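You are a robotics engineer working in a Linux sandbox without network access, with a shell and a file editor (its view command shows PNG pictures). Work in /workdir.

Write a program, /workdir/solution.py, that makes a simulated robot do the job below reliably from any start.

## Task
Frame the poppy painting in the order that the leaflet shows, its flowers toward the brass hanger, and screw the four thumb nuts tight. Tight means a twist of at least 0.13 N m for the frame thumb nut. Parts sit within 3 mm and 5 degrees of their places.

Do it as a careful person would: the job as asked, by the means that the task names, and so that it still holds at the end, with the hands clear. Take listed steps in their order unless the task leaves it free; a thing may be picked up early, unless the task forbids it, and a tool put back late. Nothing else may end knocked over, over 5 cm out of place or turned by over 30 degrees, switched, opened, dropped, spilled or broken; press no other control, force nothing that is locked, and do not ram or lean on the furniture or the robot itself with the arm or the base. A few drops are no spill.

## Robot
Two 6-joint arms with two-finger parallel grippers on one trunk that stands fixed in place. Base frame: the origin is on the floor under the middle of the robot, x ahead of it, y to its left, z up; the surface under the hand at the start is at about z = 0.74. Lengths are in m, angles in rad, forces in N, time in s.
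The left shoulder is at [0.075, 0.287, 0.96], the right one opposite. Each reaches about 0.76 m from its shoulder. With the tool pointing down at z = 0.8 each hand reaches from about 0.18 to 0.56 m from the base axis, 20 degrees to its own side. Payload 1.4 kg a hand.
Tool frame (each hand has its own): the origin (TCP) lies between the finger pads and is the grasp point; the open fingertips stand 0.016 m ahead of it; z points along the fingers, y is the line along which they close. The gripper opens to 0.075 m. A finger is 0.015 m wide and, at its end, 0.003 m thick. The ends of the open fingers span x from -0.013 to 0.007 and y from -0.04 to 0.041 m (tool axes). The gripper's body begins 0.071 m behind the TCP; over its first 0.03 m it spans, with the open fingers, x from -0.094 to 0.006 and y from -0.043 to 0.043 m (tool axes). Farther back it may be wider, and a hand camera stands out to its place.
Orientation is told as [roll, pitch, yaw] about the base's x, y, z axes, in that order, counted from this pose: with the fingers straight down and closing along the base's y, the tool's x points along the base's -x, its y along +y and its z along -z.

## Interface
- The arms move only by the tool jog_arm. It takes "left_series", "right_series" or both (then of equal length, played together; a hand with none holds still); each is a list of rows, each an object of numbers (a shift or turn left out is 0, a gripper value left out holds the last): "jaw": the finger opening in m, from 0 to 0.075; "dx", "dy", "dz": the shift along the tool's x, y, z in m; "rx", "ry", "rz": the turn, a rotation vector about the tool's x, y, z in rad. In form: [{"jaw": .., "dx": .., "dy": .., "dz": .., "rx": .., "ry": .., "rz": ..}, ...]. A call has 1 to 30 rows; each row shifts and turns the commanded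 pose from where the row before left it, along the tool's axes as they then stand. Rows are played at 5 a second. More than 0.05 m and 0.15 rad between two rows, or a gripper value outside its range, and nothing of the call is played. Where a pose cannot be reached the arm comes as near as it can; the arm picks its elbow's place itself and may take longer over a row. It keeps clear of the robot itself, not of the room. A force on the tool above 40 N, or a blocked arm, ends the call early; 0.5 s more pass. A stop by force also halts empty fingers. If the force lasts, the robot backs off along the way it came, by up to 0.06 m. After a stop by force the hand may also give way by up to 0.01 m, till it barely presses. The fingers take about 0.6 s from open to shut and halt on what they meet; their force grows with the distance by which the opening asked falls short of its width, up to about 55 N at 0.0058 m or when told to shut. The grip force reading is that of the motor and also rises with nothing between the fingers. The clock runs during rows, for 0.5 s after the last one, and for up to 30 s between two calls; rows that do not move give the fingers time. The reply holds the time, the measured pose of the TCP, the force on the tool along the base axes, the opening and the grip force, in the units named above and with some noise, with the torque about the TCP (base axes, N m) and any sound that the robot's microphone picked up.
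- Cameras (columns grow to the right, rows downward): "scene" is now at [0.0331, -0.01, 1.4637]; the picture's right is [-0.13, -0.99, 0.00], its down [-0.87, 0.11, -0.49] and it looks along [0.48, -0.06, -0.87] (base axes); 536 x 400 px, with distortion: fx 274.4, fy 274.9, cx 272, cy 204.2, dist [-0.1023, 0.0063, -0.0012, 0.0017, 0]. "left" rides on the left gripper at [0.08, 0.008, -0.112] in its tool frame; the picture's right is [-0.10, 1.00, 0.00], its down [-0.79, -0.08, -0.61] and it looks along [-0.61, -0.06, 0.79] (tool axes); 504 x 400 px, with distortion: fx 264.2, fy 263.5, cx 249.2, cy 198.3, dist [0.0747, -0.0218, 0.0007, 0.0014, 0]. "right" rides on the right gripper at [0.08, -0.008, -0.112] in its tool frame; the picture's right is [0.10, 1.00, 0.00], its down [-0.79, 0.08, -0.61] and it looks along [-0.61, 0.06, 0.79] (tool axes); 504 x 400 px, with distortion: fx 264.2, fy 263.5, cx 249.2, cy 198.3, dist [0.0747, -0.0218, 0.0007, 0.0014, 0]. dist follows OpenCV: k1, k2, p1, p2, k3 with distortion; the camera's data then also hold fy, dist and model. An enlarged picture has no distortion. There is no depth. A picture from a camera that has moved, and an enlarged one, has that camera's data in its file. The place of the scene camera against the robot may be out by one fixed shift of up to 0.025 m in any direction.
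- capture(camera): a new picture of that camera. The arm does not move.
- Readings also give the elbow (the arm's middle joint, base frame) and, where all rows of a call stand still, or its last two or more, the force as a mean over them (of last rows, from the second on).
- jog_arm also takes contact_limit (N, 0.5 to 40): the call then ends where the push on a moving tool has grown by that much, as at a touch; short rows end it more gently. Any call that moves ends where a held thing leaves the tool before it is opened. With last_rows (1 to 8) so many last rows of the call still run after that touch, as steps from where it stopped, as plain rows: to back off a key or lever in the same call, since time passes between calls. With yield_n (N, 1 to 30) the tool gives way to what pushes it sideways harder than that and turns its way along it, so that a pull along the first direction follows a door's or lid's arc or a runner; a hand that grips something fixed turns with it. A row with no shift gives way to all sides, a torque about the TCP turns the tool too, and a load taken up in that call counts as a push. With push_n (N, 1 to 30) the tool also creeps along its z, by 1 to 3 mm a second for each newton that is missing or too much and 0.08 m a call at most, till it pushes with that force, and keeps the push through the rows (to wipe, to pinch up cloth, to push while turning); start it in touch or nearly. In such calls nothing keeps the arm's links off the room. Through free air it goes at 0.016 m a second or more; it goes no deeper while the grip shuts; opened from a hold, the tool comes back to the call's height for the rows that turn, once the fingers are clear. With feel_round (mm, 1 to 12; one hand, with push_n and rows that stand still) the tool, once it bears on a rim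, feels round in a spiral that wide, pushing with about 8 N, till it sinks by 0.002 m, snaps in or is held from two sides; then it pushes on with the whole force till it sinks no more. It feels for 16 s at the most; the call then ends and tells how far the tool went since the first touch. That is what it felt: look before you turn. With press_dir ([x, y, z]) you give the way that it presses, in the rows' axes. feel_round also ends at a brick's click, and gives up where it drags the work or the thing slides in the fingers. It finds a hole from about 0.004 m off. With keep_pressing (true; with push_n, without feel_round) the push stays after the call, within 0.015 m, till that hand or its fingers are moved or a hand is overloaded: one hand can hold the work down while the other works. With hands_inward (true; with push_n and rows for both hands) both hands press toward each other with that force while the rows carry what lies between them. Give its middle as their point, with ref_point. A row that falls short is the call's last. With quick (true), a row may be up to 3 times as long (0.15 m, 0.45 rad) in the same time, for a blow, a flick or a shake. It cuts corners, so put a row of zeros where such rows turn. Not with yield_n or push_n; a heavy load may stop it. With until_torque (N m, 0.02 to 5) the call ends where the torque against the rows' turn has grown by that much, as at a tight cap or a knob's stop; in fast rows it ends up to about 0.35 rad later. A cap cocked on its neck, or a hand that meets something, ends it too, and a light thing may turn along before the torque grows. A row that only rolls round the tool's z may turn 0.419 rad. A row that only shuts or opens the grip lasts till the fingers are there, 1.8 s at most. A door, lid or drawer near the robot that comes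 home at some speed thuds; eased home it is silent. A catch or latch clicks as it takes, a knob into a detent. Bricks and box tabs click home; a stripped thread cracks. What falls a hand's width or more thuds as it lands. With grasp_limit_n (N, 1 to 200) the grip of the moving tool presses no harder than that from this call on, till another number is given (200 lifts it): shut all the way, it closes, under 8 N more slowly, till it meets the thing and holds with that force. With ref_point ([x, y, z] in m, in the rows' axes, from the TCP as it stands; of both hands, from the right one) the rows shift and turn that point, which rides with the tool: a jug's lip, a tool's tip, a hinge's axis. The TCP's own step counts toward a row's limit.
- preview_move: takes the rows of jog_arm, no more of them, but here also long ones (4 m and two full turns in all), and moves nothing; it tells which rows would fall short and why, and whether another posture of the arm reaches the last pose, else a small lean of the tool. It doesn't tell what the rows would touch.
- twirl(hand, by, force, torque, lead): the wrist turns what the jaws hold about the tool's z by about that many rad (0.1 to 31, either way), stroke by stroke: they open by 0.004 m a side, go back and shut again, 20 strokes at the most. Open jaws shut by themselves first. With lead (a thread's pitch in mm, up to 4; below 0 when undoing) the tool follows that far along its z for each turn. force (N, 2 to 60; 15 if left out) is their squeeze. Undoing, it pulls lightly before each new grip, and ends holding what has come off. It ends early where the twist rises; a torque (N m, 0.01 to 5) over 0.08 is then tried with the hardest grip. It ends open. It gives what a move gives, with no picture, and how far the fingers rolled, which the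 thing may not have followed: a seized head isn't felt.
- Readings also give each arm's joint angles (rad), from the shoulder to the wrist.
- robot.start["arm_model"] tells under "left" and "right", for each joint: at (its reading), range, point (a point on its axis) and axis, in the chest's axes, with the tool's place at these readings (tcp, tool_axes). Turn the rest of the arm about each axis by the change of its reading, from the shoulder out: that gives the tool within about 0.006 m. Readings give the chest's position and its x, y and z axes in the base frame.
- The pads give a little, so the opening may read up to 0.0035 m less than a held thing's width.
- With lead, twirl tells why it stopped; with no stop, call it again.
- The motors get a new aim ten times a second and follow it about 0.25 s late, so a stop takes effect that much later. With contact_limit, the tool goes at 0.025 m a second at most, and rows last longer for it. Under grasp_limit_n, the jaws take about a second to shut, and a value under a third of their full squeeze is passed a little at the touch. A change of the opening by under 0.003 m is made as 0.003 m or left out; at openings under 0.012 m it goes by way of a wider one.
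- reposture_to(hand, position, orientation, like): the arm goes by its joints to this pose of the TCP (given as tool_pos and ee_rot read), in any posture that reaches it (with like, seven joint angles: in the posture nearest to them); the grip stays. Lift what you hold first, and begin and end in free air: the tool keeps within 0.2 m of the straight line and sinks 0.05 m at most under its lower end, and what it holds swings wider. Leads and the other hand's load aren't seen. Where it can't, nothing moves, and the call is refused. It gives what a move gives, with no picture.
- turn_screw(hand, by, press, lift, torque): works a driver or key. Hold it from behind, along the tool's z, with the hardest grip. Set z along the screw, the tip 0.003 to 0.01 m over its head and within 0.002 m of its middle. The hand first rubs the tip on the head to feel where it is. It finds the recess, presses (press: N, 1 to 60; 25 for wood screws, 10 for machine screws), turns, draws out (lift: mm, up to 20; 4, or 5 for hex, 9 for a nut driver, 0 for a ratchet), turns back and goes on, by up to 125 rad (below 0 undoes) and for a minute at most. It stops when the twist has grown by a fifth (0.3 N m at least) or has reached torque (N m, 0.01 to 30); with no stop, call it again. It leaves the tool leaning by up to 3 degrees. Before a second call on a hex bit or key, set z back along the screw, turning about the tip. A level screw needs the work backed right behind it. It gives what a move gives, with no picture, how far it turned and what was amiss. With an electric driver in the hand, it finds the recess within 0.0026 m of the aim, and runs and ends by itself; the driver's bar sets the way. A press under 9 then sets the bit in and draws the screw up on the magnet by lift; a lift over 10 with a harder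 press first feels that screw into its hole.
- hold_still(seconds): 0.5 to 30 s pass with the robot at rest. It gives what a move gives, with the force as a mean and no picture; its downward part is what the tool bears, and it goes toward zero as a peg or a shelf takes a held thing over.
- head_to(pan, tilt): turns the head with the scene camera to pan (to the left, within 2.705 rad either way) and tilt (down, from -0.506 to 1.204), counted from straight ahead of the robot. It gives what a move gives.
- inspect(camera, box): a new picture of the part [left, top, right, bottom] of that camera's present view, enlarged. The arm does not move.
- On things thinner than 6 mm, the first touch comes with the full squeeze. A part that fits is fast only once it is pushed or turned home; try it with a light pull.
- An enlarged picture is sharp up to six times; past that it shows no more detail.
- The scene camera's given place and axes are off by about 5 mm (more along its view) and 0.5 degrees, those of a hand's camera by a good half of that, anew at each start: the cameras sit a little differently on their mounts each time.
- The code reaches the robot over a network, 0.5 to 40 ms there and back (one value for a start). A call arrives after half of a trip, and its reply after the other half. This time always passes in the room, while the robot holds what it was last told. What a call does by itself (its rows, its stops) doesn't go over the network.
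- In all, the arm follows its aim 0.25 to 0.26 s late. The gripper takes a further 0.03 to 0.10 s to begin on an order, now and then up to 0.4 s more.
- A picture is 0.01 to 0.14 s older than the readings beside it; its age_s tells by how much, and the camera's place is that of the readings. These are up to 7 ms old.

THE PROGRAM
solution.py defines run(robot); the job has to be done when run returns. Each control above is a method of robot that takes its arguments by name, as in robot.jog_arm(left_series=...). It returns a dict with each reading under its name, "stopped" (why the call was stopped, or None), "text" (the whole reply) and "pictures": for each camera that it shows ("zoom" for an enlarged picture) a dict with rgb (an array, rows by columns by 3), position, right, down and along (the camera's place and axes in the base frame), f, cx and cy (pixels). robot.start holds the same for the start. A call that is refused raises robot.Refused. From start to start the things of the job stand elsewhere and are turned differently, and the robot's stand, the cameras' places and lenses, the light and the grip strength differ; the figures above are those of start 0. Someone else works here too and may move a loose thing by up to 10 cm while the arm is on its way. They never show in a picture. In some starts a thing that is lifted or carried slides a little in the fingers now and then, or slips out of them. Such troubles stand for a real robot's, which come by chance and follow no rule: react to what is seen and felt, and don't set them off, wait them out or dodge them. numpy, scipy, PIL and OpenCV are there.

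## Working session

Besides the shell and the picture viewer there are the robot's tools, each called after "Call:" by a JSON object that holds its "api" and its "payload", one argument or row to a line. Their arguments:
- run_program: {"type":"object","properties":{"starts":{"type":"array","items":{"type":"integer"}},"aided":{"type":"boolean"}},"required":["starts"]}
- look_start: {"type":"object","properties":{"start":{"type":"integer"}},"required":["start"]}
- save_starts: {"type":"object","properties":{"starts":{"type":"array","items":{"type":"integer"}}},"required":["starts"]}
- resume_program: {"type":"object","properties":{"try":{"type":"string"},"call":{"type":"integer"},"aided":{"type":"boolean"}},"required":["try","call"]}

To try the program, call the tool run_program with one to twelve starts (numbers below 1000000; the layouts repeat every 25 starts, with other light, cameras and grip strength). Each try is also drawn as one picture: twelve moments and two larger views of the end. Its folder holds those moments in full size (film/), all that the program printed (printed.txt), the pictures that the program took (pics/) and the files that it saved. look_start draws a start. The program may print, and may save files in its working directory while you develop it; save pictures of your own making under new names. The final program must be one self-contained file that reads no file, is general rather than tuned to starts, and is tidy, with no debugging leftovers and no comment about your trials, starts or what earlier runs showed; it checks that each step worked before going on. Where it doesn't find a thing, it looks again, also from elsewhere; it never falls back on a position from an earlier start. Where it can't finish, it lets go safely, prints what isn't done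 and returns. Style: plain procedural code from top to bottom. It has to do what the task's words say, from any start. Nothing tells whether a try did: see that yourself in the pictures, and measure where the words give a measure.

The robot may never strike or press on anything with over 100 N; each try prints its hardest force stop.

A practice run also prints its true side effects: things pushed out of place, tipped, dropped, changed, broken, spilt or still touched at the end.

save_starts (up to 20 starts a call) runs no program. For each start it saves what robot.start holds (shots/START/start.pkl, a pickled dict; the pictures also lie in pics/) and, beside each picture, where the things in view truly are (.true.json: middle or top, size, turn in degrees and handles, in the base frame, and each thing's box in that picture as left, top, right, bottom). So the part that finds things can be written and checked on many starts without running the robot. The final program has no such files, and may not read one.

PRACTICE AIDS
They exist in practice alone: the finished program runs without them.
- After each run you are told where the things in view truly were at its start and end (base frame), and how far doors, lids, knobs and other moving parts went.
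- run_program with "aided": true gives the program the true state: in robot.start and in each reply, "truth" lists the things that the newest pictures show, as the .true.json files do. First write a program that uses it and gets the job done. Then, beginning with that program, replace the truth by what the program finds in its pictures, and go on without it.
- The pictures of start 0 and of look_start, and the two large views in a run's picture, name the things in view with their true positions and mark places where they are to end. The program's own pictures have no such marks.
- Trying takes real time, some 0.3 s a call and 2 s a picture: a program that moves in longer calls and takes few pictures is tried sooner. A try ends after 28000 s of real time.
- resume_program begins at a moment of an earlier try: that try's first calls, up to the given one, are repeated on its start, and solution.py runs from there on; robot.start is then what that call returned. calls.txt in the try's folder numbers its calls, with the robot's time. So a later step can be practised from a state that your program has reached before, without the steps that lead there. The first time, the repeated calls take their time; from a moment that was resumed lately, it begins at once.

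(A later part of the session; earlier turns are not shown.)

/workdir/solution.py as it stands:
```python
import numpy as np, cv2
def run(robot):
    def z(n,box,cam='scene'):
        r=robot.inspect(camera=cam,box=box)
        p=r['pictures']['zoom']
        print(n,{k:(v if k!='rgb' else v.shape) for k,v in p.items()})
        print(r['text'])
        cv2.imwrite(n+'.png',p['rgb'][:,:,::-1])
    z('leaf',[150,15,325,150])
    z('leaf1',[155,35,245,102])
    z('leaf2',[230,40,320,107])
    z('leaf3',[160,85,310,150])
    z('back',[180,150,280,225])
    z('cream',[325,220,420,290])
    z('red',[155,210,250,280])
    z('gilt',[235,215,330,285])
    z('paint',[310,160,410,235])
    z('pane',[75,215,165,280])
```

View /tmp/a.png

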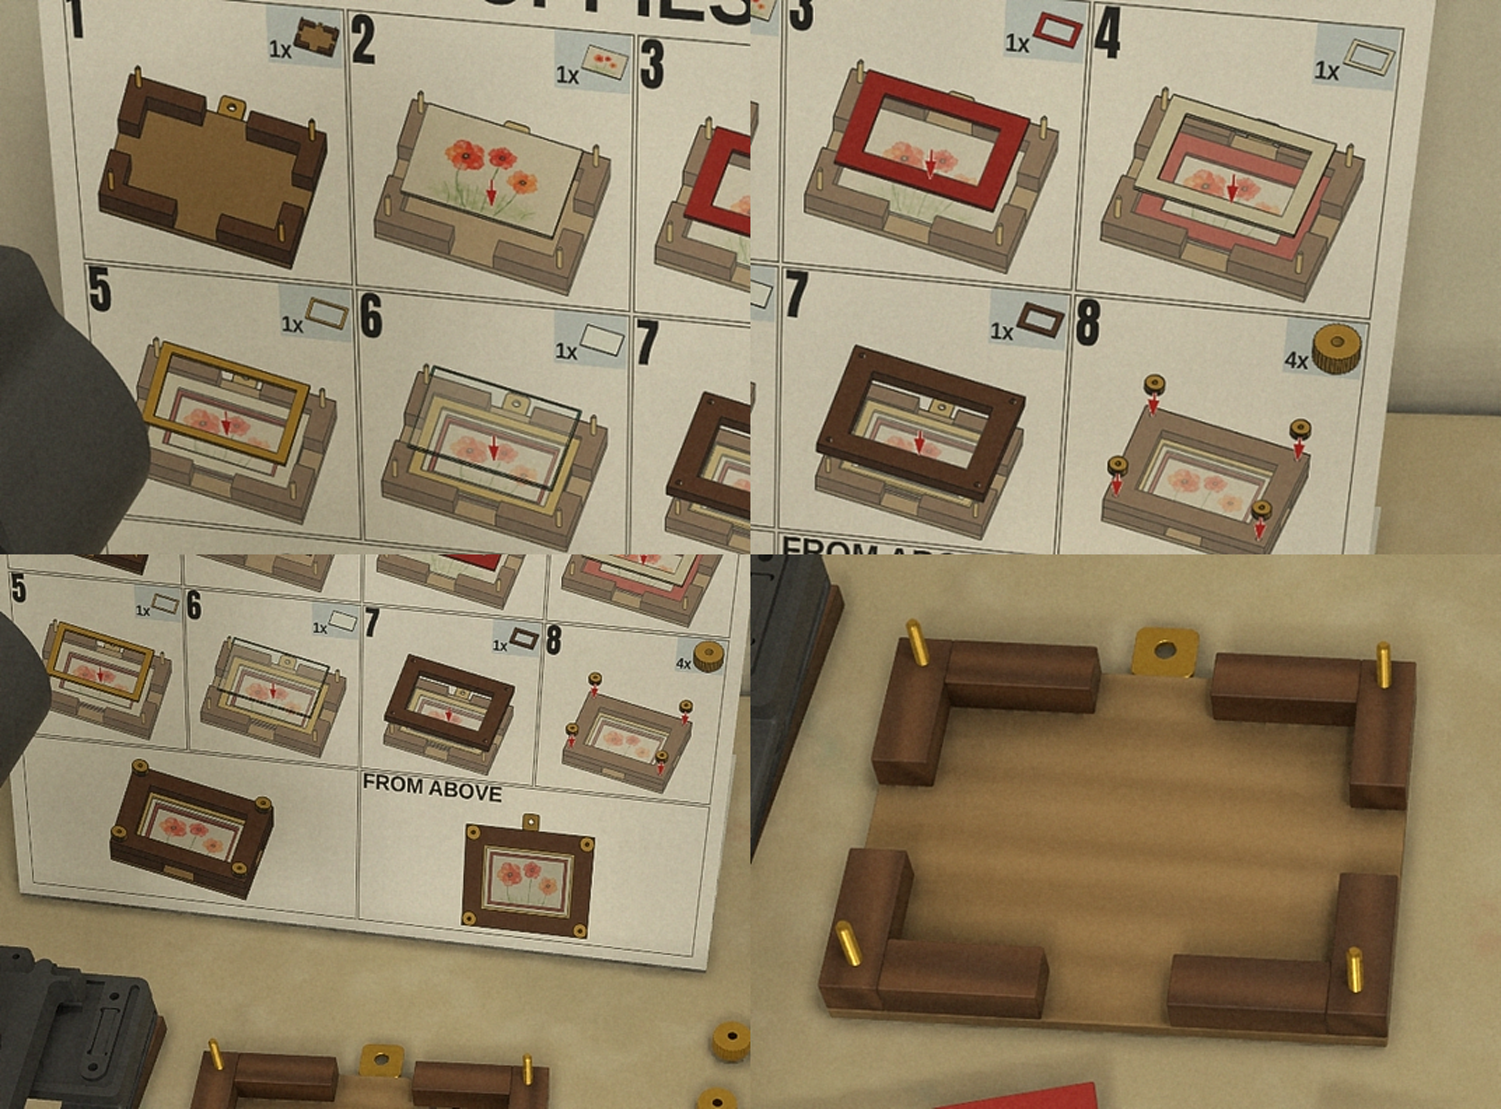

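View /tmp/b.png

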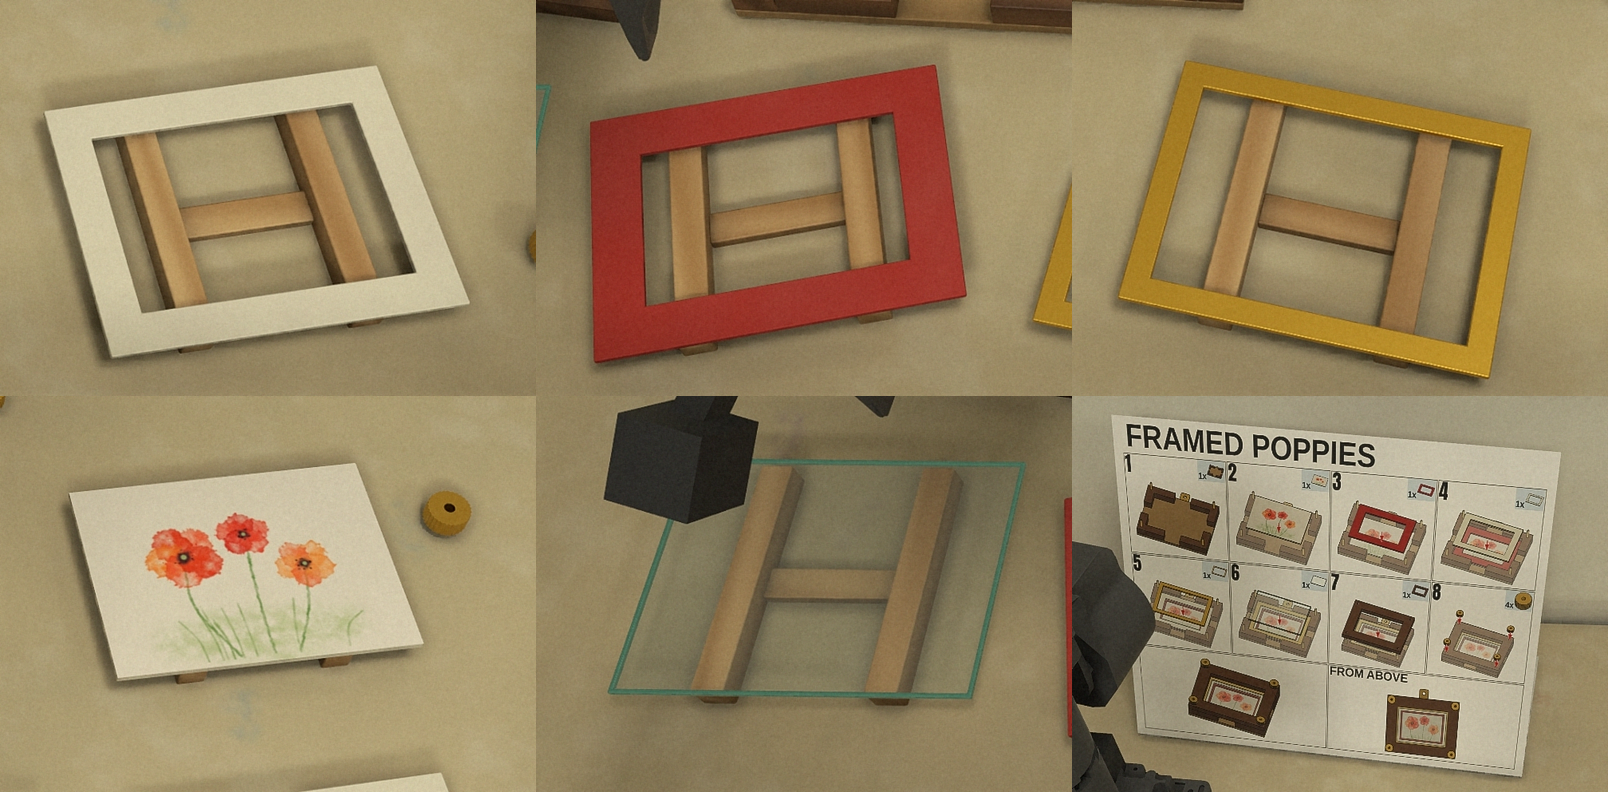

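```bash
mkdir -p /workdir/dev; cd /workdir/dev; cat > util.py <<'E'
import json, pickle, numpy as np, cv2
def loadpic(base):
    p=json.load(open(base+'.json'))
    for k in ('position','right','down','along','dist'):
        if k in p: p[k]=np.array(p[k],float)
    p['rgb']=cv2.imread(base+'.png')[:,:,::-1].copy()
    return p
def proj(p,X):
    X=np.asarray(X,float); d=X-p['position']
    z=d@p['along']; x=d@p['right']/z; y=d@p['down']/z
    if 'dist' in p:
        k1,k2,p1,p2,k3=p['dist']; r=x*x+y*y; s=1+k1*r+k2*r*r+k3*r**3
        x,y=x*s+2*p1*x*y+p2*(r+2*x*x), y*s+p1*(r+2*y*y)+2*p2*x*y
    return np.stack([p['cx']+p['f']*x,p['cy']+p.get('fy',p['f'])*y],-1)
def ray(p,uv):
    uv=np.asarray(uv,float)
    x=(uv[...,0]-p['cx'])/p['f']; y=(uv[...,1]-p['cy'])/p.get('fy',p['f'])
    if 'dist' in p:
        k1,k2,p1,p2,k3=p['dist']; x0,y0=x,y
        for _ in range(12):
            r=x*x+y*y; s=1+k1*r+k2*r*r+k3*r**3
            x,y=(x0-2*p1*x*y-p2*(r+2*x*x))/s,(y0-p1*(r+2*y*y)-2*p2*x*y)/s
    return x[...,None]*p['right']+y[...,None]*p['down']+p['along']
def onz(p,uv,z):
    d=ray(p,uv); return p['position']+d*((z-p['position'][2])/d[...,2])[...,None]
def grid(ims,n,size=None):
    if size: ims=[cv2.resize(i,size,interpolation=cv2.INTER_AREA if i.shape[1]>size[0] else cv2.INTER_CUBIC) for i in ims]
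    h=max(i.shape[0] for i in ims); w=max(i.shape[1] for i in ims)
    ims=[cv2.copyMakeBorder(i,0,h-i.shape[0],0,w-i.shape[1],0) for i in ims]
    while len(ims)%n: ims.append(np.zeros_like(ims[0]))
    return np.vstack([np.hstack(ims[r:r+n]) for r in range(0,len(ims),n)])
E
python3 - <<'E'
from util import *
import pickle
s=pickle.load(open('../shots/4/start.pkl','rb'))
m=s['arm_model']
from scipy.spatial.transform import Rotation as Rot
for h in m:
    a=m[h]; P=np.array(a['point']);A=np.array(a['axis']);q=-np.array(a['at'])
    R=np.eye(3);t=np.zeros(3);out=[]
    for i in range(7):
        out.append((R@P[i]+t,R@A[i]))
        r=Rot.from_rotvec(A[i]*q[i]).as_matrix()
        t=t+R@(P[i]-r@P[i]);R=R@r
    print(h)
    for o in out: print(np.round(o[0],4),np.round(o[1],3))
    print(np.round(R@a['tcp']+t,4),np.round(R@np.array(a['tool_axes']).T,3))
d='../runs/004_start4/pics/'
# sheets
for n,k,pts in [('cream',6,[(45,112),(376,66),(469,303),(111,356),(92,140),(352,103),(415,272),(141,313)]),
 ('red',7,[(591-536,122),(935-536,65),(966-536,295),(595-536,361),(640-536,155),(893-536,113),(910-536,260),(646-536,306)]),
 ('gilt',8,[(1186-1072,61),(1530-1072,129),(1489-1072,376),(1119-1072,296),(1203-1072,87),(1502-1072,147),(1468-1072,346),(1151-1072,278)])]:
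    p=loadpic(d+f'{k:03d}_zoom'); X=onz(p,pts,0.757)
    print(n,p['f'],X[:4].mean(0),[round(np.linalg.norm(X[i]-X[j])*1000,1) for i,j in [(0,1),(1,2),(2,3),(3,0),(4,5),(5,6),(6,7),(7,4)]])
E
```

```text
left
[ 0.06    0.3    -0.0409] [ 0.  0. -1.]
[0.08 0.3  0.  ] [0. 1. 0.]
[0.08 0.3  0.  ] [0. 0. 0.]
[0.08  0.3   0.264] [ 0.  1. -0.]
[0.0201 0.3    0.509 ] [ 0.  1. -0.]
[-0.0195  0.3     0.5829] [-1.  0. -0.]
[0.0201 0.2646 0.5829] [0. 1. 0.]
[0.0641 0.1337 0.5829] [[ 1. -0. -0.]
 [-0. -0. -1.]
 [ 0.  1. -0.]]
right
[ 0.06   -0.3    -0.0409] [0. 0. 1.]
[ 0.08 -0.3   0.  ] [0. 1. 0.]
[ 0.08 -0.3   0.  ] [0. 0. 0.]
[ 0.08  -0.3    0.264] [0. 1. 0.]
[ 0.02  -0.3    0.509] [ 0.  1. -0.]
[-0.0194 -0.3     0.5831] [ 1. -0. -0.]
[ 0.0201 -0.2648  0.583 ] [ 0.  1. -0.]
[ 0.0641 -0.1337  0.5831] [[ 1. -0.  0.]
 [-0. -0.  1.]
 [-0. -1. -0.]]
cream 1772.7 [ 0.3509186  -0.21233017  0.757     ] [np.float64(153.0), np.float64(112.1), np.float64(153.6), np.float64(111.7), np.float64(119.0), np.float64(79.7), np.float64(119.0), np.float64(79.5)]
red 1797.0 [0.35683738 0.20085644 0.757     ] [np.float64(153.3), np.float64(112.5), np.float64(153.4), np.float64(112.4), np.float64(111.2), np.float64(71.5), np.float64(110.7), np.float64(71.5)]
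gilt 1831.0 [ 0.35296767 -0.00128965  0.757     ] [np.float64(152.9), np.float64(112.1), np.float64(153.0), np.float64(111.8), np.float64(132.0), np.float64(90.5), np.float64(132.0), np.float64(90.5)]
```

```bash
cd /workdir/dev; cat > lib0.py <<'E'
import numpy as np, cv2, json, pickle
from scipy.spatial.transform import Rotation as Rot
DOWN=np.diag([-1.,1.,-1.])
def rv(v): return Rot.from_rotvec(v).as_matrix()
def logr(R): return Rot.from_matrix(R).as_rotvec()
def rz(a): return rv([0,0,a])
def ry(a): return rv([0,a,0])
def rx(a): return rv([a,0,0])
def pose(r,h):
    return np.array(r[h+'_tool_pos']), Rot.from_euler('xyz',r[h+'_ee_rot']).as_matrix()@DOWN
def euler(R): return [float(a) for a in Rot.from_matrix(R@DOWN).as_euler('xyz')]
SIDE={'left':1.,'right':-1.}
LIM=np.array([[-2.583,3.019],[-1.535,2.059],[0.035,3.054],[-1.535,1.535],[0.035,3.106],[-2.059,2.059]])
def fk(h,q):
    m=-SIDE[h]
    R=rz(m*q[0]); p=np.array([0.06,0.3*SIDE[h],0.96])+R@[0.02,0,0]
    R=R@ry(q[1]); p=p+R@[0,0,0.264]
    R=R@ry(q[2]); p=p+R@[-0.06,0,0.245]
    R=R@ry(q[3]); p=p+R@[0,0,0.074]
    R=R@rx(m*q[4])@rx(-m*np.pi/2)@rz(m*q[5])
    return p+R@[0.044,0,0.1663],R
def ik(h,p,R):
    m=-SIDE[h]
    W=p-R@[0.044,0,0.1663]-[0.06,0.3*SIDE[h],0.96]
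    a=np.arctan2(W[1],W[0]); L=rz(-a)@R; z=L[:,2]
    q5=np.arccos(np.clip(m*z[1],-1,1)); pitch=np.arctan2(z[0],z[2])%(2*np.pi)
    M=(ry(pitch)@rx(m*q5)@rx(-m*np.pi/2)).T@L
    q6=m*np.arctan2(M[1,0],M[0,0])
    u=np.hypot(W[0],W[1])-0.02-0.074*np.sin(pitch); w=W[2]-0.074*np.cos(pitch)
    d=np.hypot(u,w); l1,l2=0.264,np.hypot(0.06,0.245)
    c=(d*d-l1*l1-l2*l2)/(2*l1*l2); e=np.arccos(np.clip(c,-1,1))
    q2=np.arctan2(u,w)-np.arctan2(l2*np.sin(e),l1+l2*np.cos(e)); q3=e+np.arctan2(0.06,0.245)
    q=np.array([m*a,q2,q3,pitch-q2-q3,q5,q6])
    return q,min((q-LIM[:,0]).min(),(LIM[:,1]-q).min(),(l1+l2-d)*10)
def joints(r,h): return np.delete(np.array(r[h+'_joint angles']),2)
def rows_to(p0,R0,p1,R1,step=0.03,turn=0.12,jaw=None):
    w=logr(R0.T@R1); n=int(max(1,np.ceil(np.linalg.norm(p1-p0)/step),np.ceil(np.linalg.norm(w)/turn)))
    rows=[]
    for i in range(n):
        d=(R0@rv(w*i/n)).T@(p1-p0)/n
        rows.append(dict(zip(('dx','dy','dz','rx','ry','rz'),map(float,[*d,*(w/n)]))))
        if jaw is not None: rows[-1]['jaw']=jaw
    return rows
def tool(heading,incl,roll=0.):
    """z points to heading, incl below the horizontal; roll 0: y level, camera underneath"""
    return rz(heading)@ry(-(np.pi/2-incl))@DOWN@rz(roll)
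E
python3 - <<'E'
from lib0 import *
for i in (0,1,4):
  s=pickle.load(open(f'../shots/{i}/start.pkl','rb'))
  for h in SIDE:
    p,R=pose(s,h); q=joints(s,h); p2,R2=fk(h,q)
    print(h,np.round(p2-p,4),np.round(logr(R.T@R2),4),np.round(ik(h,p,R)[0]-q,4))
# vertical reach at z=.78 for yaw
for yaw in (0,45,90,-45,-90):
  print('yaw',yaw)
  for y in (0.1,0,-0.1,-0.2,-0.3,-0.4):
    xs=[x for x in np.arange(0.1,0.8,0.005) if ik('right',np.array([x,y,0.78]),rz(np.radians(yaw))@DOWN)[1]>0.03]
    print('  y',y,np.round([min(xs),max(xs)],3) if xs else None,end='')
  print()
E
cat > exp1.py <<'E'
def run(robot):
    np.set_printoptions(precision=4,suppress=True,linewidth=200)
    r=robot.start; h='right'
    log=[]
    def keep(n,r):
        log.append((n,r))
    p,R=pose(r,h)
    def show(n,r):
        a,B=pose(r,h); print(n,'t',r['clock'],'err',(a-p)*1000,np.degrees(logr(B@R.T)).round(2),r[h+'_contact_force'],r['stopped'],list(r.get('pictures',{})))
    p1,R1=np.array([0.40,-0.25,0.90]),DOWN
    r=robot.jog_arm(right_series=rows_to(p,R,p1,R1)); p,R=p1,R1; show('go',r); print(r['text'])
    for k in range(2):
        r=robot.jog_arm(right_series=[{'dx':0}]*2); show('zero',r)
    for ax in (0,1,2):
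      for sg in (1,-1):
        for k in range(6):
            p1=p+np.eye(3)[ax]*0.001*sg
            r=robot.jog_arm(right_series=rows_to(p,R,p1,R)); p=p1; show(f'ax{ax} {sg}',r)
    for d in ([0,0,-0.05],[0,0,0.05],[0.05,0,0],[-0.05,0,0],[0,0.05,0],[0,-0.05,0]):
        p1=p+d; r=robot.jog_arm(right_series=rows_to(p,R,p1,R)); p=p1; show(str(d),r)
        r=robot.hold_still(seconds=1); show('  still',r)
    # gripper views
    for n,(pp,RR,jaw) in enumerate([([0.42,-0.1,1.0],tool(np.pi/2,0.3,0),0.075),([0.42,-0.1,1.0],tool(np.pi/2,0.3,0),0.01),([0.42,-0.1,1.0],tool(np.pi/2,0.3,-np.pi/2),0.01)]):
        q,mg=ik(h,np.array(pp),RR); print(q,mg)
        try:
            r=robot.reposture_to(hand=h,position=pp,orientation=euler(RR),like=[float(x) for x in np.insert(q,2,0)])
        except robot.Refused as e:
            print('refused',e); continue
        p,R=np.array(pp),RR; show('rep',r)
        r=robot.jog_arm(right_series=[{'jaw':jaw}]); show('jaw',r)
        s=robot.capture(camera='scene')['pictures']['scene']
        d=p-R[:,2]*0.06-s['position']; u=s['cx']+s['f']*(d@s['right'])/(d@s['along']); v=s['cy']+s['f']*(d@s['down'])/(d@s['along'])
        robot.inspect(camera='scene',box=[int(u-80),int(v-60),int(u+80),int(v+60)])
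        robot.capture(camera='right')
E
cat lib0.py exp1.py > ../solution.py
```

```text
left [-0.0001  0.0003 -0.    ] [-0.0005  0.0014  0.    ] [ 0.0008 -0.0003  0.     -0.0011  0.0006  0.0008]
right [ 0.0002 -0.0002  0.    ] [-0.0007 -0.0001 -0.    ] [ 0.001  -0.0002  0.0003  0.0002  0.0006  0.001 ]
left [ 0.0002  0.0001 -0.0001] [-0.0015 -0.0005  0.002 ] [-0.0006 -0.0008  0.0005  0.0004 -0.0016  0.0014]
right [-0.0002 -0.     -0.0001] [ 0.0001 -0.0011  0.    ] [ 0.0005  0.0014 -0.0018  0.0014  0.0003  0.0005]
left [ 0.0003 -0.0002  0.0001] [ 0.0017 -0.0003  0.    ] [ 0.0003 -0.0007  0.0011  0.0002  0.0016  0.0003]
right [-0.0003 -0.0001  0.0004] [-0.0003 -0.0008  0.0001] [ 0.0011  0.0014  0.0002 -0.0009  0.0006  0.0011]
yaw 0
  y 0.1 [0.1  0.36]  y 0 [0.1  0.45]  y -0.1 [0.1   0.505]  y -0.2 [0.1   0.535]  y -0.3 [0.11  0.545]  y -0.4 [0.1   0.535]
yaw 45
  y 0.1 [0.1   0.335]  y 0 [0.1  0.44]  y -0.1 [0.1   0.505]  y -0.2 [0.1  0.54]  y -0.3 [0.115 0.555]  y -0.4 [0.1  0.55]
yaw 90
  y 0.1 [0.1   0.345]  y 0 [0.1  0.46]  y -0.1 [0.1  0.53]  y -0.2 [0.1   0.565]  y -0.3 [0.14  0.585]  y -0.4 [0.175 0.585]
yaw -45
  y 0.1 [0.155 0.405]  y 0 [0.125 0.485]  y -0.1 [0.1  0.53]  y -0.2 [0.1  0.55]  y -0.3 [0.115 0.555]  y -0.4 [0.1  0.54]
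yaw -90
  y 0.1 None  y 0 None  y -0.1 [0.38  0.565]  y -0.2 [0.175 0.585]  y -0.3 [0.14  0.585]  y -0.4 [0.1   0.565]
```

Call:
{"api": "run_program", "payload": {
  "starts": [4]
}}

```text
start 4: the program ran to its end; ended at 48 s after 62 calls; force stops 0; side effects: none; picture: runs/005_start4/film.png
truly, at the start (base frame, m): frame back middle [0.539, 0.132, 0.763], turned -91.0 degrees; poppy painting middle [0.524, -0.191, 0.755], turned -80.0 degrees; red window mount middle [0.353, 0.194, 0.755], turned -77.0 degrees; cream window mount middle [0.345, -0.209, 0.755], turned -79.0 degrees; gilt slip middle [0.348, -0.003, 0.755], turned -100.0 degrees; acrylic pane middle [0.349, 0.374, 0.755], turned -88.0 degrees; walnut frame middle [0.55, 0.343, 0.746], turned 174.0 degrees; frame thumb nut middle [0.335, -0.338, 0.746], turned 70.0 degrees; frame thumb nut middle [0.588, -0.058, 0.746], turned -7.0 degrees; frame thumb nut middle [0.567, -0.301, 0.746], turned 91.0 degrees; frame thumb nut middle [0.636, -0.067, 0.746], turned -155.0 degrees; sheet rest middle [0.353, 0.194, 0.747], turned -77.0 degrees; red tube middle [0.363, -0.439, 0.748], turned -5.0 degrees; white box right front ear middle [0.328, -0.551, 0.741], turned to -0.0 degrees (shut 90.0, open 0.0); sheet rest middle [0.349, 0.374, 0.747], turned -88.0 degrees; white box inner wall middle [0.433, -0.5, 0.741], turned to -0.0 degrees (shut 90.0, open 0.0)
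truly, at the end (base frame, m): frame back middle [0.539, 0.132, 0.763], turned -91.0 degrees; poppy painting middle [0.524, -0.191, 0.755], turned -80.0 degrees; red window mount middle [0.353, 0.194, 0.755], turned -77.0 degrees; cream window mount middle [0.345, -0.209, 0.755], turned -79.0 degrees; gilt slip middle [0.348, -0.003, 0.755], turned -100.0 degrees; acrylic pane middle [0.349, 0.374, 0.755], turned -88.0 degrees; walnut frame middle [0.55, 0.343, 0.746], turned 174.0 degrees; frame thumb nut middle [0.335, -0.338, 0.746], turned 70.0 degrees; frame thumb nut middle [0.588, -0.058, 0.746], turned -7.0 degrees; frame thumb nut middle [0.567, -0.301, 0.746], turned 91.0 degrees; frame thumb nut middle [0.636, -0.067, 0.746], turned -155.0 degrees; sheet rest middle [0.353, 0.194, 0.747], turned -77.0 degrees; sheet rest middle [0.349, 0.374, 0.747], turned -88.0 degrees; sheet rest middle [0.348, -0.003, 0.747], turned -100.0 degrees; sheet rest middle [0.524, -0.191, 0.747], turned -80.0 degrees; sheet rest middle [0.345, -0.209, 0.747], turned -79.0 degrees
truly, parts that move: white box right front ear turns from 90 (shut) to 0 (open) degrees: -0 at the start, -0 to -0 on the way, -0 at the end; white box inner wall turns from 90 (shut) to 0 (open) degrees: -0 at the start, -0 to -0 on the way, -0 at the end
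 1.9 -3.9] [-0.28  0.69 -0.28] [1.7, -0.2, -0.6] None []
ax2 1 t 22.6 err [-1.4  1.9 -4.7] [-0.29  0.8  -0.17] [1.3, 1.8, -1.5] None []
ax2 1 t 23.3 err [-1.8  1.9 -5.3] [-0.29  0.8  -0.17] [2.9, -0.1, -1.8] None []
ax2 1 t 24.0 err [-2.6  1.8 -6. ] [-0.4   1.03 -0.17] [1.9, -0.5, -1.6] None []
ax2 1 t 24.7 err [-2.5  1.7 -6.8] [-0.4   1.03 -0.17] [0.8, 1.3, -0.7] None []
ax2 1 t 25.4 err [-3.4  1.5 -7.6] [-0.4   1.2  -0.22] [0.0, 0.0, -2.0] None []
ax2 -1 t 26.1 err [-3.   1.5 -6.6] [-0.4   1.09 -0.23] [-0.9, 1.0, -1.2] None []
ax2 -1 t 26.9 err [-2.9  1.5 -5.5] [-0.4   1.09 -0.23] [-0.5, -0.5, -1.7] None []
ax2 -1 t 27.6 err [-2.9  1.2 -4.6] [-0.4   1.09 -0.23] [-1.2, -0.2, -1.9] None []
ax2 -1 t 28.3 err [-2.7  1.3 -3.7] [-0.4   1.03 -0.17] [1.2, 1.1, 0.2] None []
ax2 -1 t 29.0 err [-2.4  1.4 -2.8] [-0.29  0.97 -0.17] [-2.8, -0.5, -0.7] None []
ax2 -1 t 29.7 err [-1.5  1.2 -1.8] [-0.29  0.8  -0.17] [2.1, -0.5, -0.1] None []
[0, 0, -0.05] t 30.6 err [3.4 1.9 5.3] [-0.12 -0.69 -0.17] [0.6, 0.4, 2.6] None []
  still t 32.1 err [3.3 1.9 5.3] [-0.12 -0.69 -0.17] [0.8, 0.1, 1.9] None []
[0, 0, 0.05] t 33.1 err [-3.8  0.5 -5.2] [-0.28  0.92 -0.23] [-1.6, 0.2, -2.7] None []
  still t 34.6 err [-3.5  0.6 -5.2] [-0.28  0.92 -0.23] [0.1, 0.7, -0.9] None []
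[0.05, 0, 0] t 35.5 err [-2.   1.9  1.2] [-0.17 -0.29 -0.23] [-9.7, -0.7, -2.2] None []
  still t 37.0 err [-1.5  2.   1.3] [-0.17 -0.4  -0.23] [-5.3, -0.1, -2.0] None []
[-0.05, 0, 0] t 37.9 err [ 1.8 -1.8 -2. ] [-0.29  0.29  0.  ] [8.0, -0.1, 1.5] None []
  still t 39.4 err [ 0.1 -1.9 -3.3] [-0.29  0.63  0.  ] [4.4, 0.9, 0.5] None []
[0, 0.05, 0] t 40.3 err [-0.9 -2.8  0.8] [ 0.  -0.4  0. ] [-5.9, -2.1, -1.0] None []
  still t 41.8 err [-0.7 -2.6  0.7] [ 0.  -0.4  0. ] [-3.0, -0.9, 0.1] None []
[0, -0.05, 0] t 42.8 err [-2.   2.5 -3.6] [-0.28  0.8  -0.23] [6.1, 1.6, 0.4] None []
  still t 44.2 err [-2.1  2.3 -3.7] [-0.28  0.92 -0.23] [4.9, 1.3, -0.2] None []
[ 0.1492  0.2543  1.7872  0.652   0.3341 -1.1001] 0.29906678096362294
rep t 45.4 err [ 3.3 -2.8 -3.4] [-0.77  0.87 -0.64] [2.1, 0.1, 0.4] None []
jaw t 46.1 err [ 3.3 -2.5 -3.3] [-0.83  0.75 -0.62] [2.5, -1.0, 0.5] None []
[ 0.1492  0.2543  1.7872  0.652   0.3341 -1.1001] 0.29906678096362294
rep t 46.9 err [ 3.3 -2.5 -3.3] [-0.83  0.75 -0.62] [2.4, -0.3, 0.6] None []
jaw t 48.0 err [ 3.5 -2.1 -3.6] [-0.73  0.25 -0.54] [5.0, -1.2, 0.7] None []
[ 0.1294  0.1526  2.0811  0.5126  0.326  -2.7267] -0.6677412136198844
refused it found no way there; nothing moved
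```

```bash
cd /workdir/runs/005_start4; head -48 printed.txt | cut -c1-150; ls pics | grep png; cd ../../dev; python3 -c "
from util import *
import glob
fs=sorted(glob.glob('../runs/005_start4/pics/*.png'))[3:]
ims=[cv2.imread(f) for f in fs if 'scene' not in f]
cv2.imwrite('/tmp/a.png',grid(ims,2))"
```

```text
go t 2.1 err [-2.7 -2.2  2.8] [-0.23  0.11  0.06] [-6.3, -1.6, -1.6] None []
clock: 2.1
left_tool_pos: [0.3223, 0.2299, 0.9641]
left_ee_rot: [0.009, 0.0, 0.002]
left_contact_force: [0.1, 0.4, -0.4]
left_moment: [0.0, -0.01, 0.0]
left_gripper_width: 0.0749
left_grip_force: 0.0
left_joint angles: [0.229, 0.164, 0.0, 1.71, 1.269, 1.58, 0.23]
left_elbow: [0.121, 0.2862, 1.2202]
right_tool_pos: [0.3973, -0.2522, 0.9028]
right_ee_rot: [-0.004, 0.002, 0.001]
right_contact_force: [-6.3, -1.6, -1.6]
right_moment: [-0.02, -0.02, 0.06]
right_gripper_width: 0.0749
right_grip_force: 0.1
right_joint angles: [0.126, 0.464, 0.0, 1.559, 1.121, 1.574, 0.127]
right_elbow: [0.1968, -0.2831, 1.196]
right joints allow a turn about the tool's z of: [1.92, -2.269]
chest position: [0.0001, -0.0001, 0.9598]
chest axes: [[1.0, 0.0, 0.0], [0.0, 1.0, 0.0], [0.0, 0.0, 1.0]]
head pan, tilt: [0.049, 1.009]
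zero t 3.1 err [-2.5 -2.1  2.3] [-0.23  0.11  0.06] [-3.9, -1.7, -0.2] None []
zero t 4.0 err [-2.4 -2.   2.3] [-0.23  0.11  0.06] [-4.6, -1.1, -1.5] None []
ax0 1 t 4.7 err [-2.3 -2.   1.9] [-0.23  0.11  0.06] [-4.6, -1.8, -1.1] None []
ax0 1 t 5.4 err [-2.6 -1.9  2.1] [-0.23 -0.    0.06] [-3.5, -1.4, -1.4] None []
ax0 1 t 6.1 err [-2.1 -1.6  2.5] [-0.17 -0.11 -0.  ] [-6.5, -1.5, -1.3] None []
ax0 1 t 6.8 err [-1.5 -2.3  1.5] [-0.17 -0.11 -0.11] [-7.6, -1.0, -1.9] None []
ax0 1 t 7.5 err [-1.7 -1.6  1.9] [-0.17 -0.29 -0.  ] [-4.9, -0.7, -0.7] None []
ax0 1 t 8.3 err [-0.6 -1.2  1.8] [-0.17 -0.29 -0.  ] [-5.6, -0.6, -1.8] None []
ax0 -1 t 9.0 err [ 0.5 -1.2  1.9] [-0.17 -0.4  -0.  ] [-2.6, -0.6, -1.1] None []
ax0 -1 t 9.7 err [ 1.5 -1.2  1.9] [-0.17 -0.4  -0.  ] [-1.5, -0.2, -0.7] None []
ax0 -1 t 10.4 err [ 2.5 -1.2  1.9] [-0.17 -0.4  -0.  ] [1.4, 0.1, -0.1] None []
ax0 -1 t 11.1 err [ 1.7 -1.2  0.7] [-0.17 -0.11 -0.  ] [2.4, 0.3, 1.2] None []
ax0 -1 t 11.8 err [ 2.5 -0.9  0.9] [-0.17  0.    0.  ] [5.8, -0.7, 1.3] None []
ax0 -1 t 12.6 err [ 1.8 -1.4 -0.8] [-0.29  0.4   0.  ] [3.5, 0.6, 0.6] None []
ax1 1 t 13.3 err [ 0.8 -1.3 -0.9] [-0.29  0.4   0.  ] [4.7, -0.8, -1.2] None []
ax1 1 t 14.0 err [ 0.8 -2.3 -1.1] [-0.29  0.4   0.  ] [5.0, -0.5, 0.6] None []
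ax1 1 t 14.7 err [ 0.6 -2.1 -1.1] [-0.29  0.4   0.  ] [3.4, -1.4, -0.1] None []
ax1 1 t 15.4 err [ 0.7 -2.1 -1.2] [-0.29  0.4   0.  ] [2.7, -0.6, 0.9] None []
ax1 1 t 16.1 err [ 0.1 -2.  -1.5] [-0.29  0.52 -0.11] [3.6, -0.2, 0.1] None []
ax1 1 t 16.9 err [-0.1 -2.1 -1.7] [-0.29  0.52 -0.11] [3.0, -1.1, 0.3] None []
ax1 -1 t 17.6 err [ 0.2 -1.3 -2. ] [-0.29  0.4  -0.11] [4.2, 0.6, 3.2] None []
ax1 -1 t 18.3 err [ 0.  -0.4 -1.8] [-0.29  0.52 -0.11] [2.2, -0.3, -0.3] None []
ax1 -1 t 19.0 err [-0.7  0.4 -1.8] [-0.29  0.52 -0.11] [3.3, 0.0, 0.2] None []
ax1 -1 t 19.7 err [-1.3  0.8 -3. ] [-0.29  0.69 -0.17] [4.7, 0.8, -0.1] None []
ax1 -1 t 20.4 err [-1.1  0.9 -2.9] [-0.28  0.69 -0.28] [5.0, 1.7, 0.3] None []
ax1 -1 t 21.1 err [-1.1  1.8 -3. ] [-0.28  0.69 -0.28] [3.4, 0.4, 0.1] None []
000_left.png
000_right.png
000_scene.png
062_scene.png
063_zoom.png
064_right.png
067_scene.png
068_zoom.png
069_right.png
```

View /tmp/a.png

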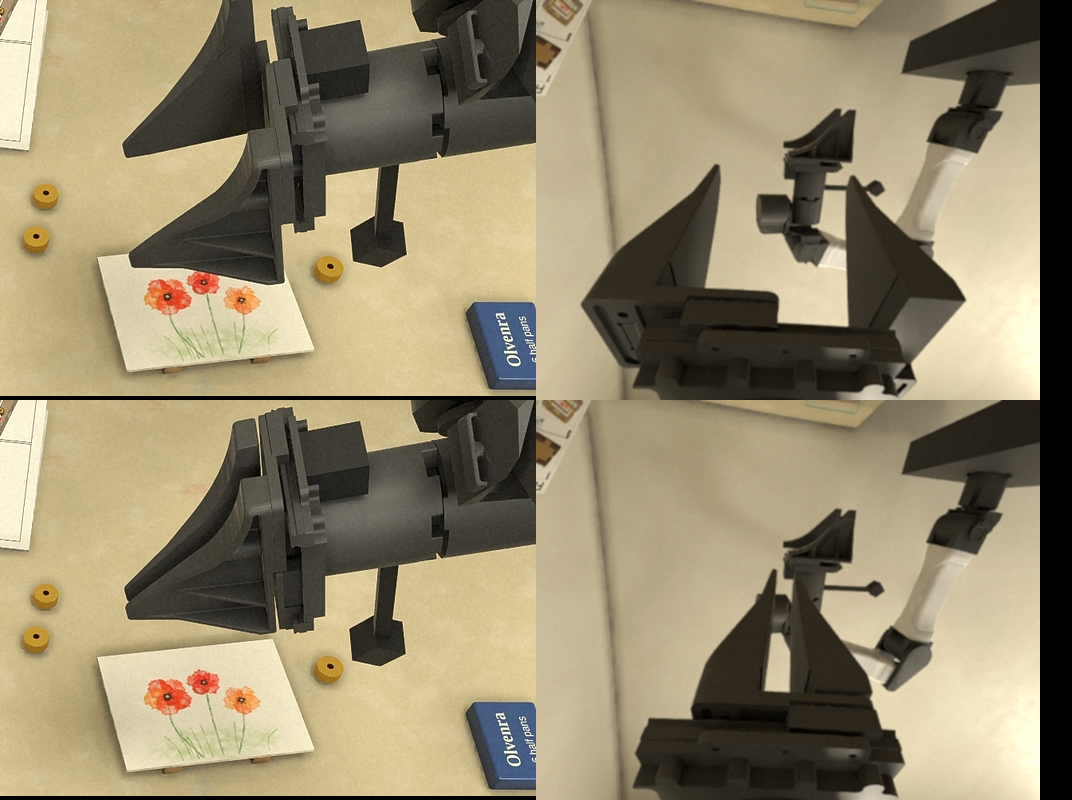

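```bash
cd /workdir/dev; cat >> lib0.py <<'E'
def project(p,X):
    d=np.asarray(X,float)-p['position']
    z=d@p['along']; x=d@p['right']/z; y=d@p['down']/z
    if 'dist' in p:
        k1,k2,p1,p2,k3=p['dist']; r=x*x+y*y; s=1+k1*r+k2*r*r+k3*r**3
        x,y=x*s+2*p1*x*y+p2*(r+2*x*x), y*s+p1*(r+2*y*y)+2*p2*x*y
    return np.stack([p['cx']+p['f']*x,p['cy']+p.get('fy',p['f'])*y],-1)
def rep(robot,h,p,R):
    q,mg=ik(h,np.array(p),R)
    if mg<0: return None
    try: return robot.reposture_to(hand=h,position=[float(x) for x in p],orientation=euler(R),like=[float(x) for x in np.insert(q,2,0)])
    except robot.Refused as e:
        print('refused',e); return None
def zoom(robot,cam,pic,X,half):
    u,v=project(pic,X); H,W=pic['rgb'].shape[:2]; hw=half*W/H
    u=np.clip(u,hw,W-hw); v=np.clip(v,half,H-half)
    return robot.inspect(camera=cam,box=[int(u-hw),int(v-half),int(u+hw),int(v+half)])['pictures']['zoom']
E
cat > exp2.py <<'E'
def run(robot):
    log=[]
    T={t['name']:np.array(t['centre']) for t in robot.start['truth']}
    rep(robot,'left',[0.2,0.5,1.0],rz(0.9)@DOWN)
    s=robot.capture(camera='scene')['pictures']['scene']
    B=np.array([0.429,0.131,0.755]); F=np.array([0.482,0.394,0.75])
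    for X in (B,F):
        zoom(robot,'scene',s,X,45)
    zoom(robot,'scene',s,[0.322,-0.183,0.746],33)
    rng=np.random.default_rng(0)
    for X,hd,inc,d in [(B,-0.4,1.4,0.10),(B,-0.4,0.9,0.12),(F,0.2,1.3,0.10)]:
        R=tool(hd,inc); p=X-R@np.array([0.02,0,d])
        r=rep(robot,'left',p,R)
        if r is None: print('no'); continue
        robot.hold_still(seconds=1)
        c=robot.capture(camera='left')['pictures']['left']
        for dx,dy in ((-0.05,-0.07),(0.05,0.07),(0.05,-0.07)):
            zoom(robot,'left',c,X+[dx,dy,0],70)
E
cat lib0.py exp2.py > ../solution.py
```

```text
(no output)
```

Call:
{"api": "run_program", "payload": {
  "starts": [1],
  "aided": true
}}

```text
start 1: the program ran to its end; ended at 10 s after 23 calls; force stops 0; side effects: none; picture: runs/006_start1/film.png
truly, at the start (base frame, m): frame back middle [0.429, 0.131, 0.763], turned -96.0 degrees; poppy painting middle [0.44, -0.132, 0.755], turned -88.0 degrees; red window mount middle [0.243, 0.161, 0.755], turned -78.0 degrees; cream window mount middle [0.229, -0.208, 0.755], turned -84.0 degrees; gilt slip middle [0.254, -0.023, 0.755], turned -91.0 degrees; acrylic pane middle [0.282, 0.376, 0.755], turned -89.0 degrees; walnut frame middle [0.482, 0.394, 0.746], turned 108.0 degrees; frame thumb nut middle [0.381, -0.321, 0.746], turned 9.0 degrees; frame thumb nut middle [0.322, -0.183, 0.746], turned 119.0 degrees; frame thumb nut middle [0.449, -0.02, 0.746], turned 146.0 degrees; frame thumb nut middle [0.547, -0.231, 0.746], turned 168.0 degrees; red tube middle [0.263, -0.439, 0.748], turned -5.0 degrees; white box inner wall middle [0.333, -0.5, 0.741], turned to -0.0 degrees (shut 90.0, open 0.0); blue tin middle [0.398, -0.435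, 0.749], turned 2.0 degrees; white box wall top middle [0.333, -0.526, 0.741], turned to -0.0 degrees (shut 90.0, open 0.0); white box right front ear middle [0.228, -0.552, 0.741], turned to -0.0 degrees (shut 90.0, open 0.0)
truly, at the end (base frame, m): frame back middle [0.429, 0.131, 0.763], turned -96.0 degrees; poppy painting middle [0.44, -0.132, 0.755], turned -88.0 degrees; red window mount middle [0.243, 0.161, 0.755], turned -78.0 degrees; cream window mount middle [0.229, -0.208, 0.755], turned -84.0 degrees; gilt slip middle [0.254, -0.023, 0.755], turned -91.0 degrees; acrylic pane middle [0.282, 0.376, 0.755], turned -89.0 degrees; walnut frame middle [0.482, 0.394, 0.746], turned 108.0 degrees; frame thumb nut middle [0.381, -0.321, 0.746], turned 9.0 degrees; frame thumb nut middle [0.322, -0.183, 0.746], turned 119.0 degrees; frame thumb nut middle [0.449, -0.02, 0.746], turned 146.0 degrees; frame thumb nut middle [0.547, -0.231, 0.746], turned 168.0 degrees; red tube middle [0.263, -0.439, 0.748], turned -5.0 degrees; sheet rest middle [0.282, 0.376, 0.747], turned -89.0 degrees; white box inner wall middle [0.333, -0.5, 0.741], turned to -0.0 degrees (shut 90.0, open 0.0); blue tin middle [0.398, -0.435, 0.749], turned 2.0 degrees; white box wall top middle [0.333, -0.526, 0.741], turned to -0.0 degrees (shut 90.0, open 0.0)
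truly, parts that move: white box inner wall turns from 90 (shut) to 0 (open) degrees: -0 at the start, -0 to -0 on the way, -0 at the end; white box wall top turns from 90 (shut) to 0 (open) degrees: -0 at the start, -0 to -0 on the way, -0 at the end; white box right front ear turns from 90 (shut) to 0 (open) degrees: -0 at the start, -0 to -0 on the way, -0 at the end
```

```bash
cd /workdir/dev; ls ../runs/006_start1/pics | grep png | tr '\n' ' '; python3 -c "
from util import *
import glob
fs=sorted(glob.glob('../runs/006_start1/pics/*.png'))[4:]
ims=[cv2.imread(f) for f in fs]
cv2.imwrite('/tmp/a.png',grid(ims[:3]+ims[3:6]+ims[7:10]+ims[11:14],3))"
```

```text
000_left.png 000_right.png 000_scene.png 002_scene.png 003_zoom.png 004_zoom.png 005_zoom.png 008_left.png 009_zoom.png 010_zoom.png 011_zoom.png 015_left.png 016_zoom.png 017_zoom.png 018_zoom.png 021_left.png 022_zoom.png 023_zoom.png 024_zoom.png 
```

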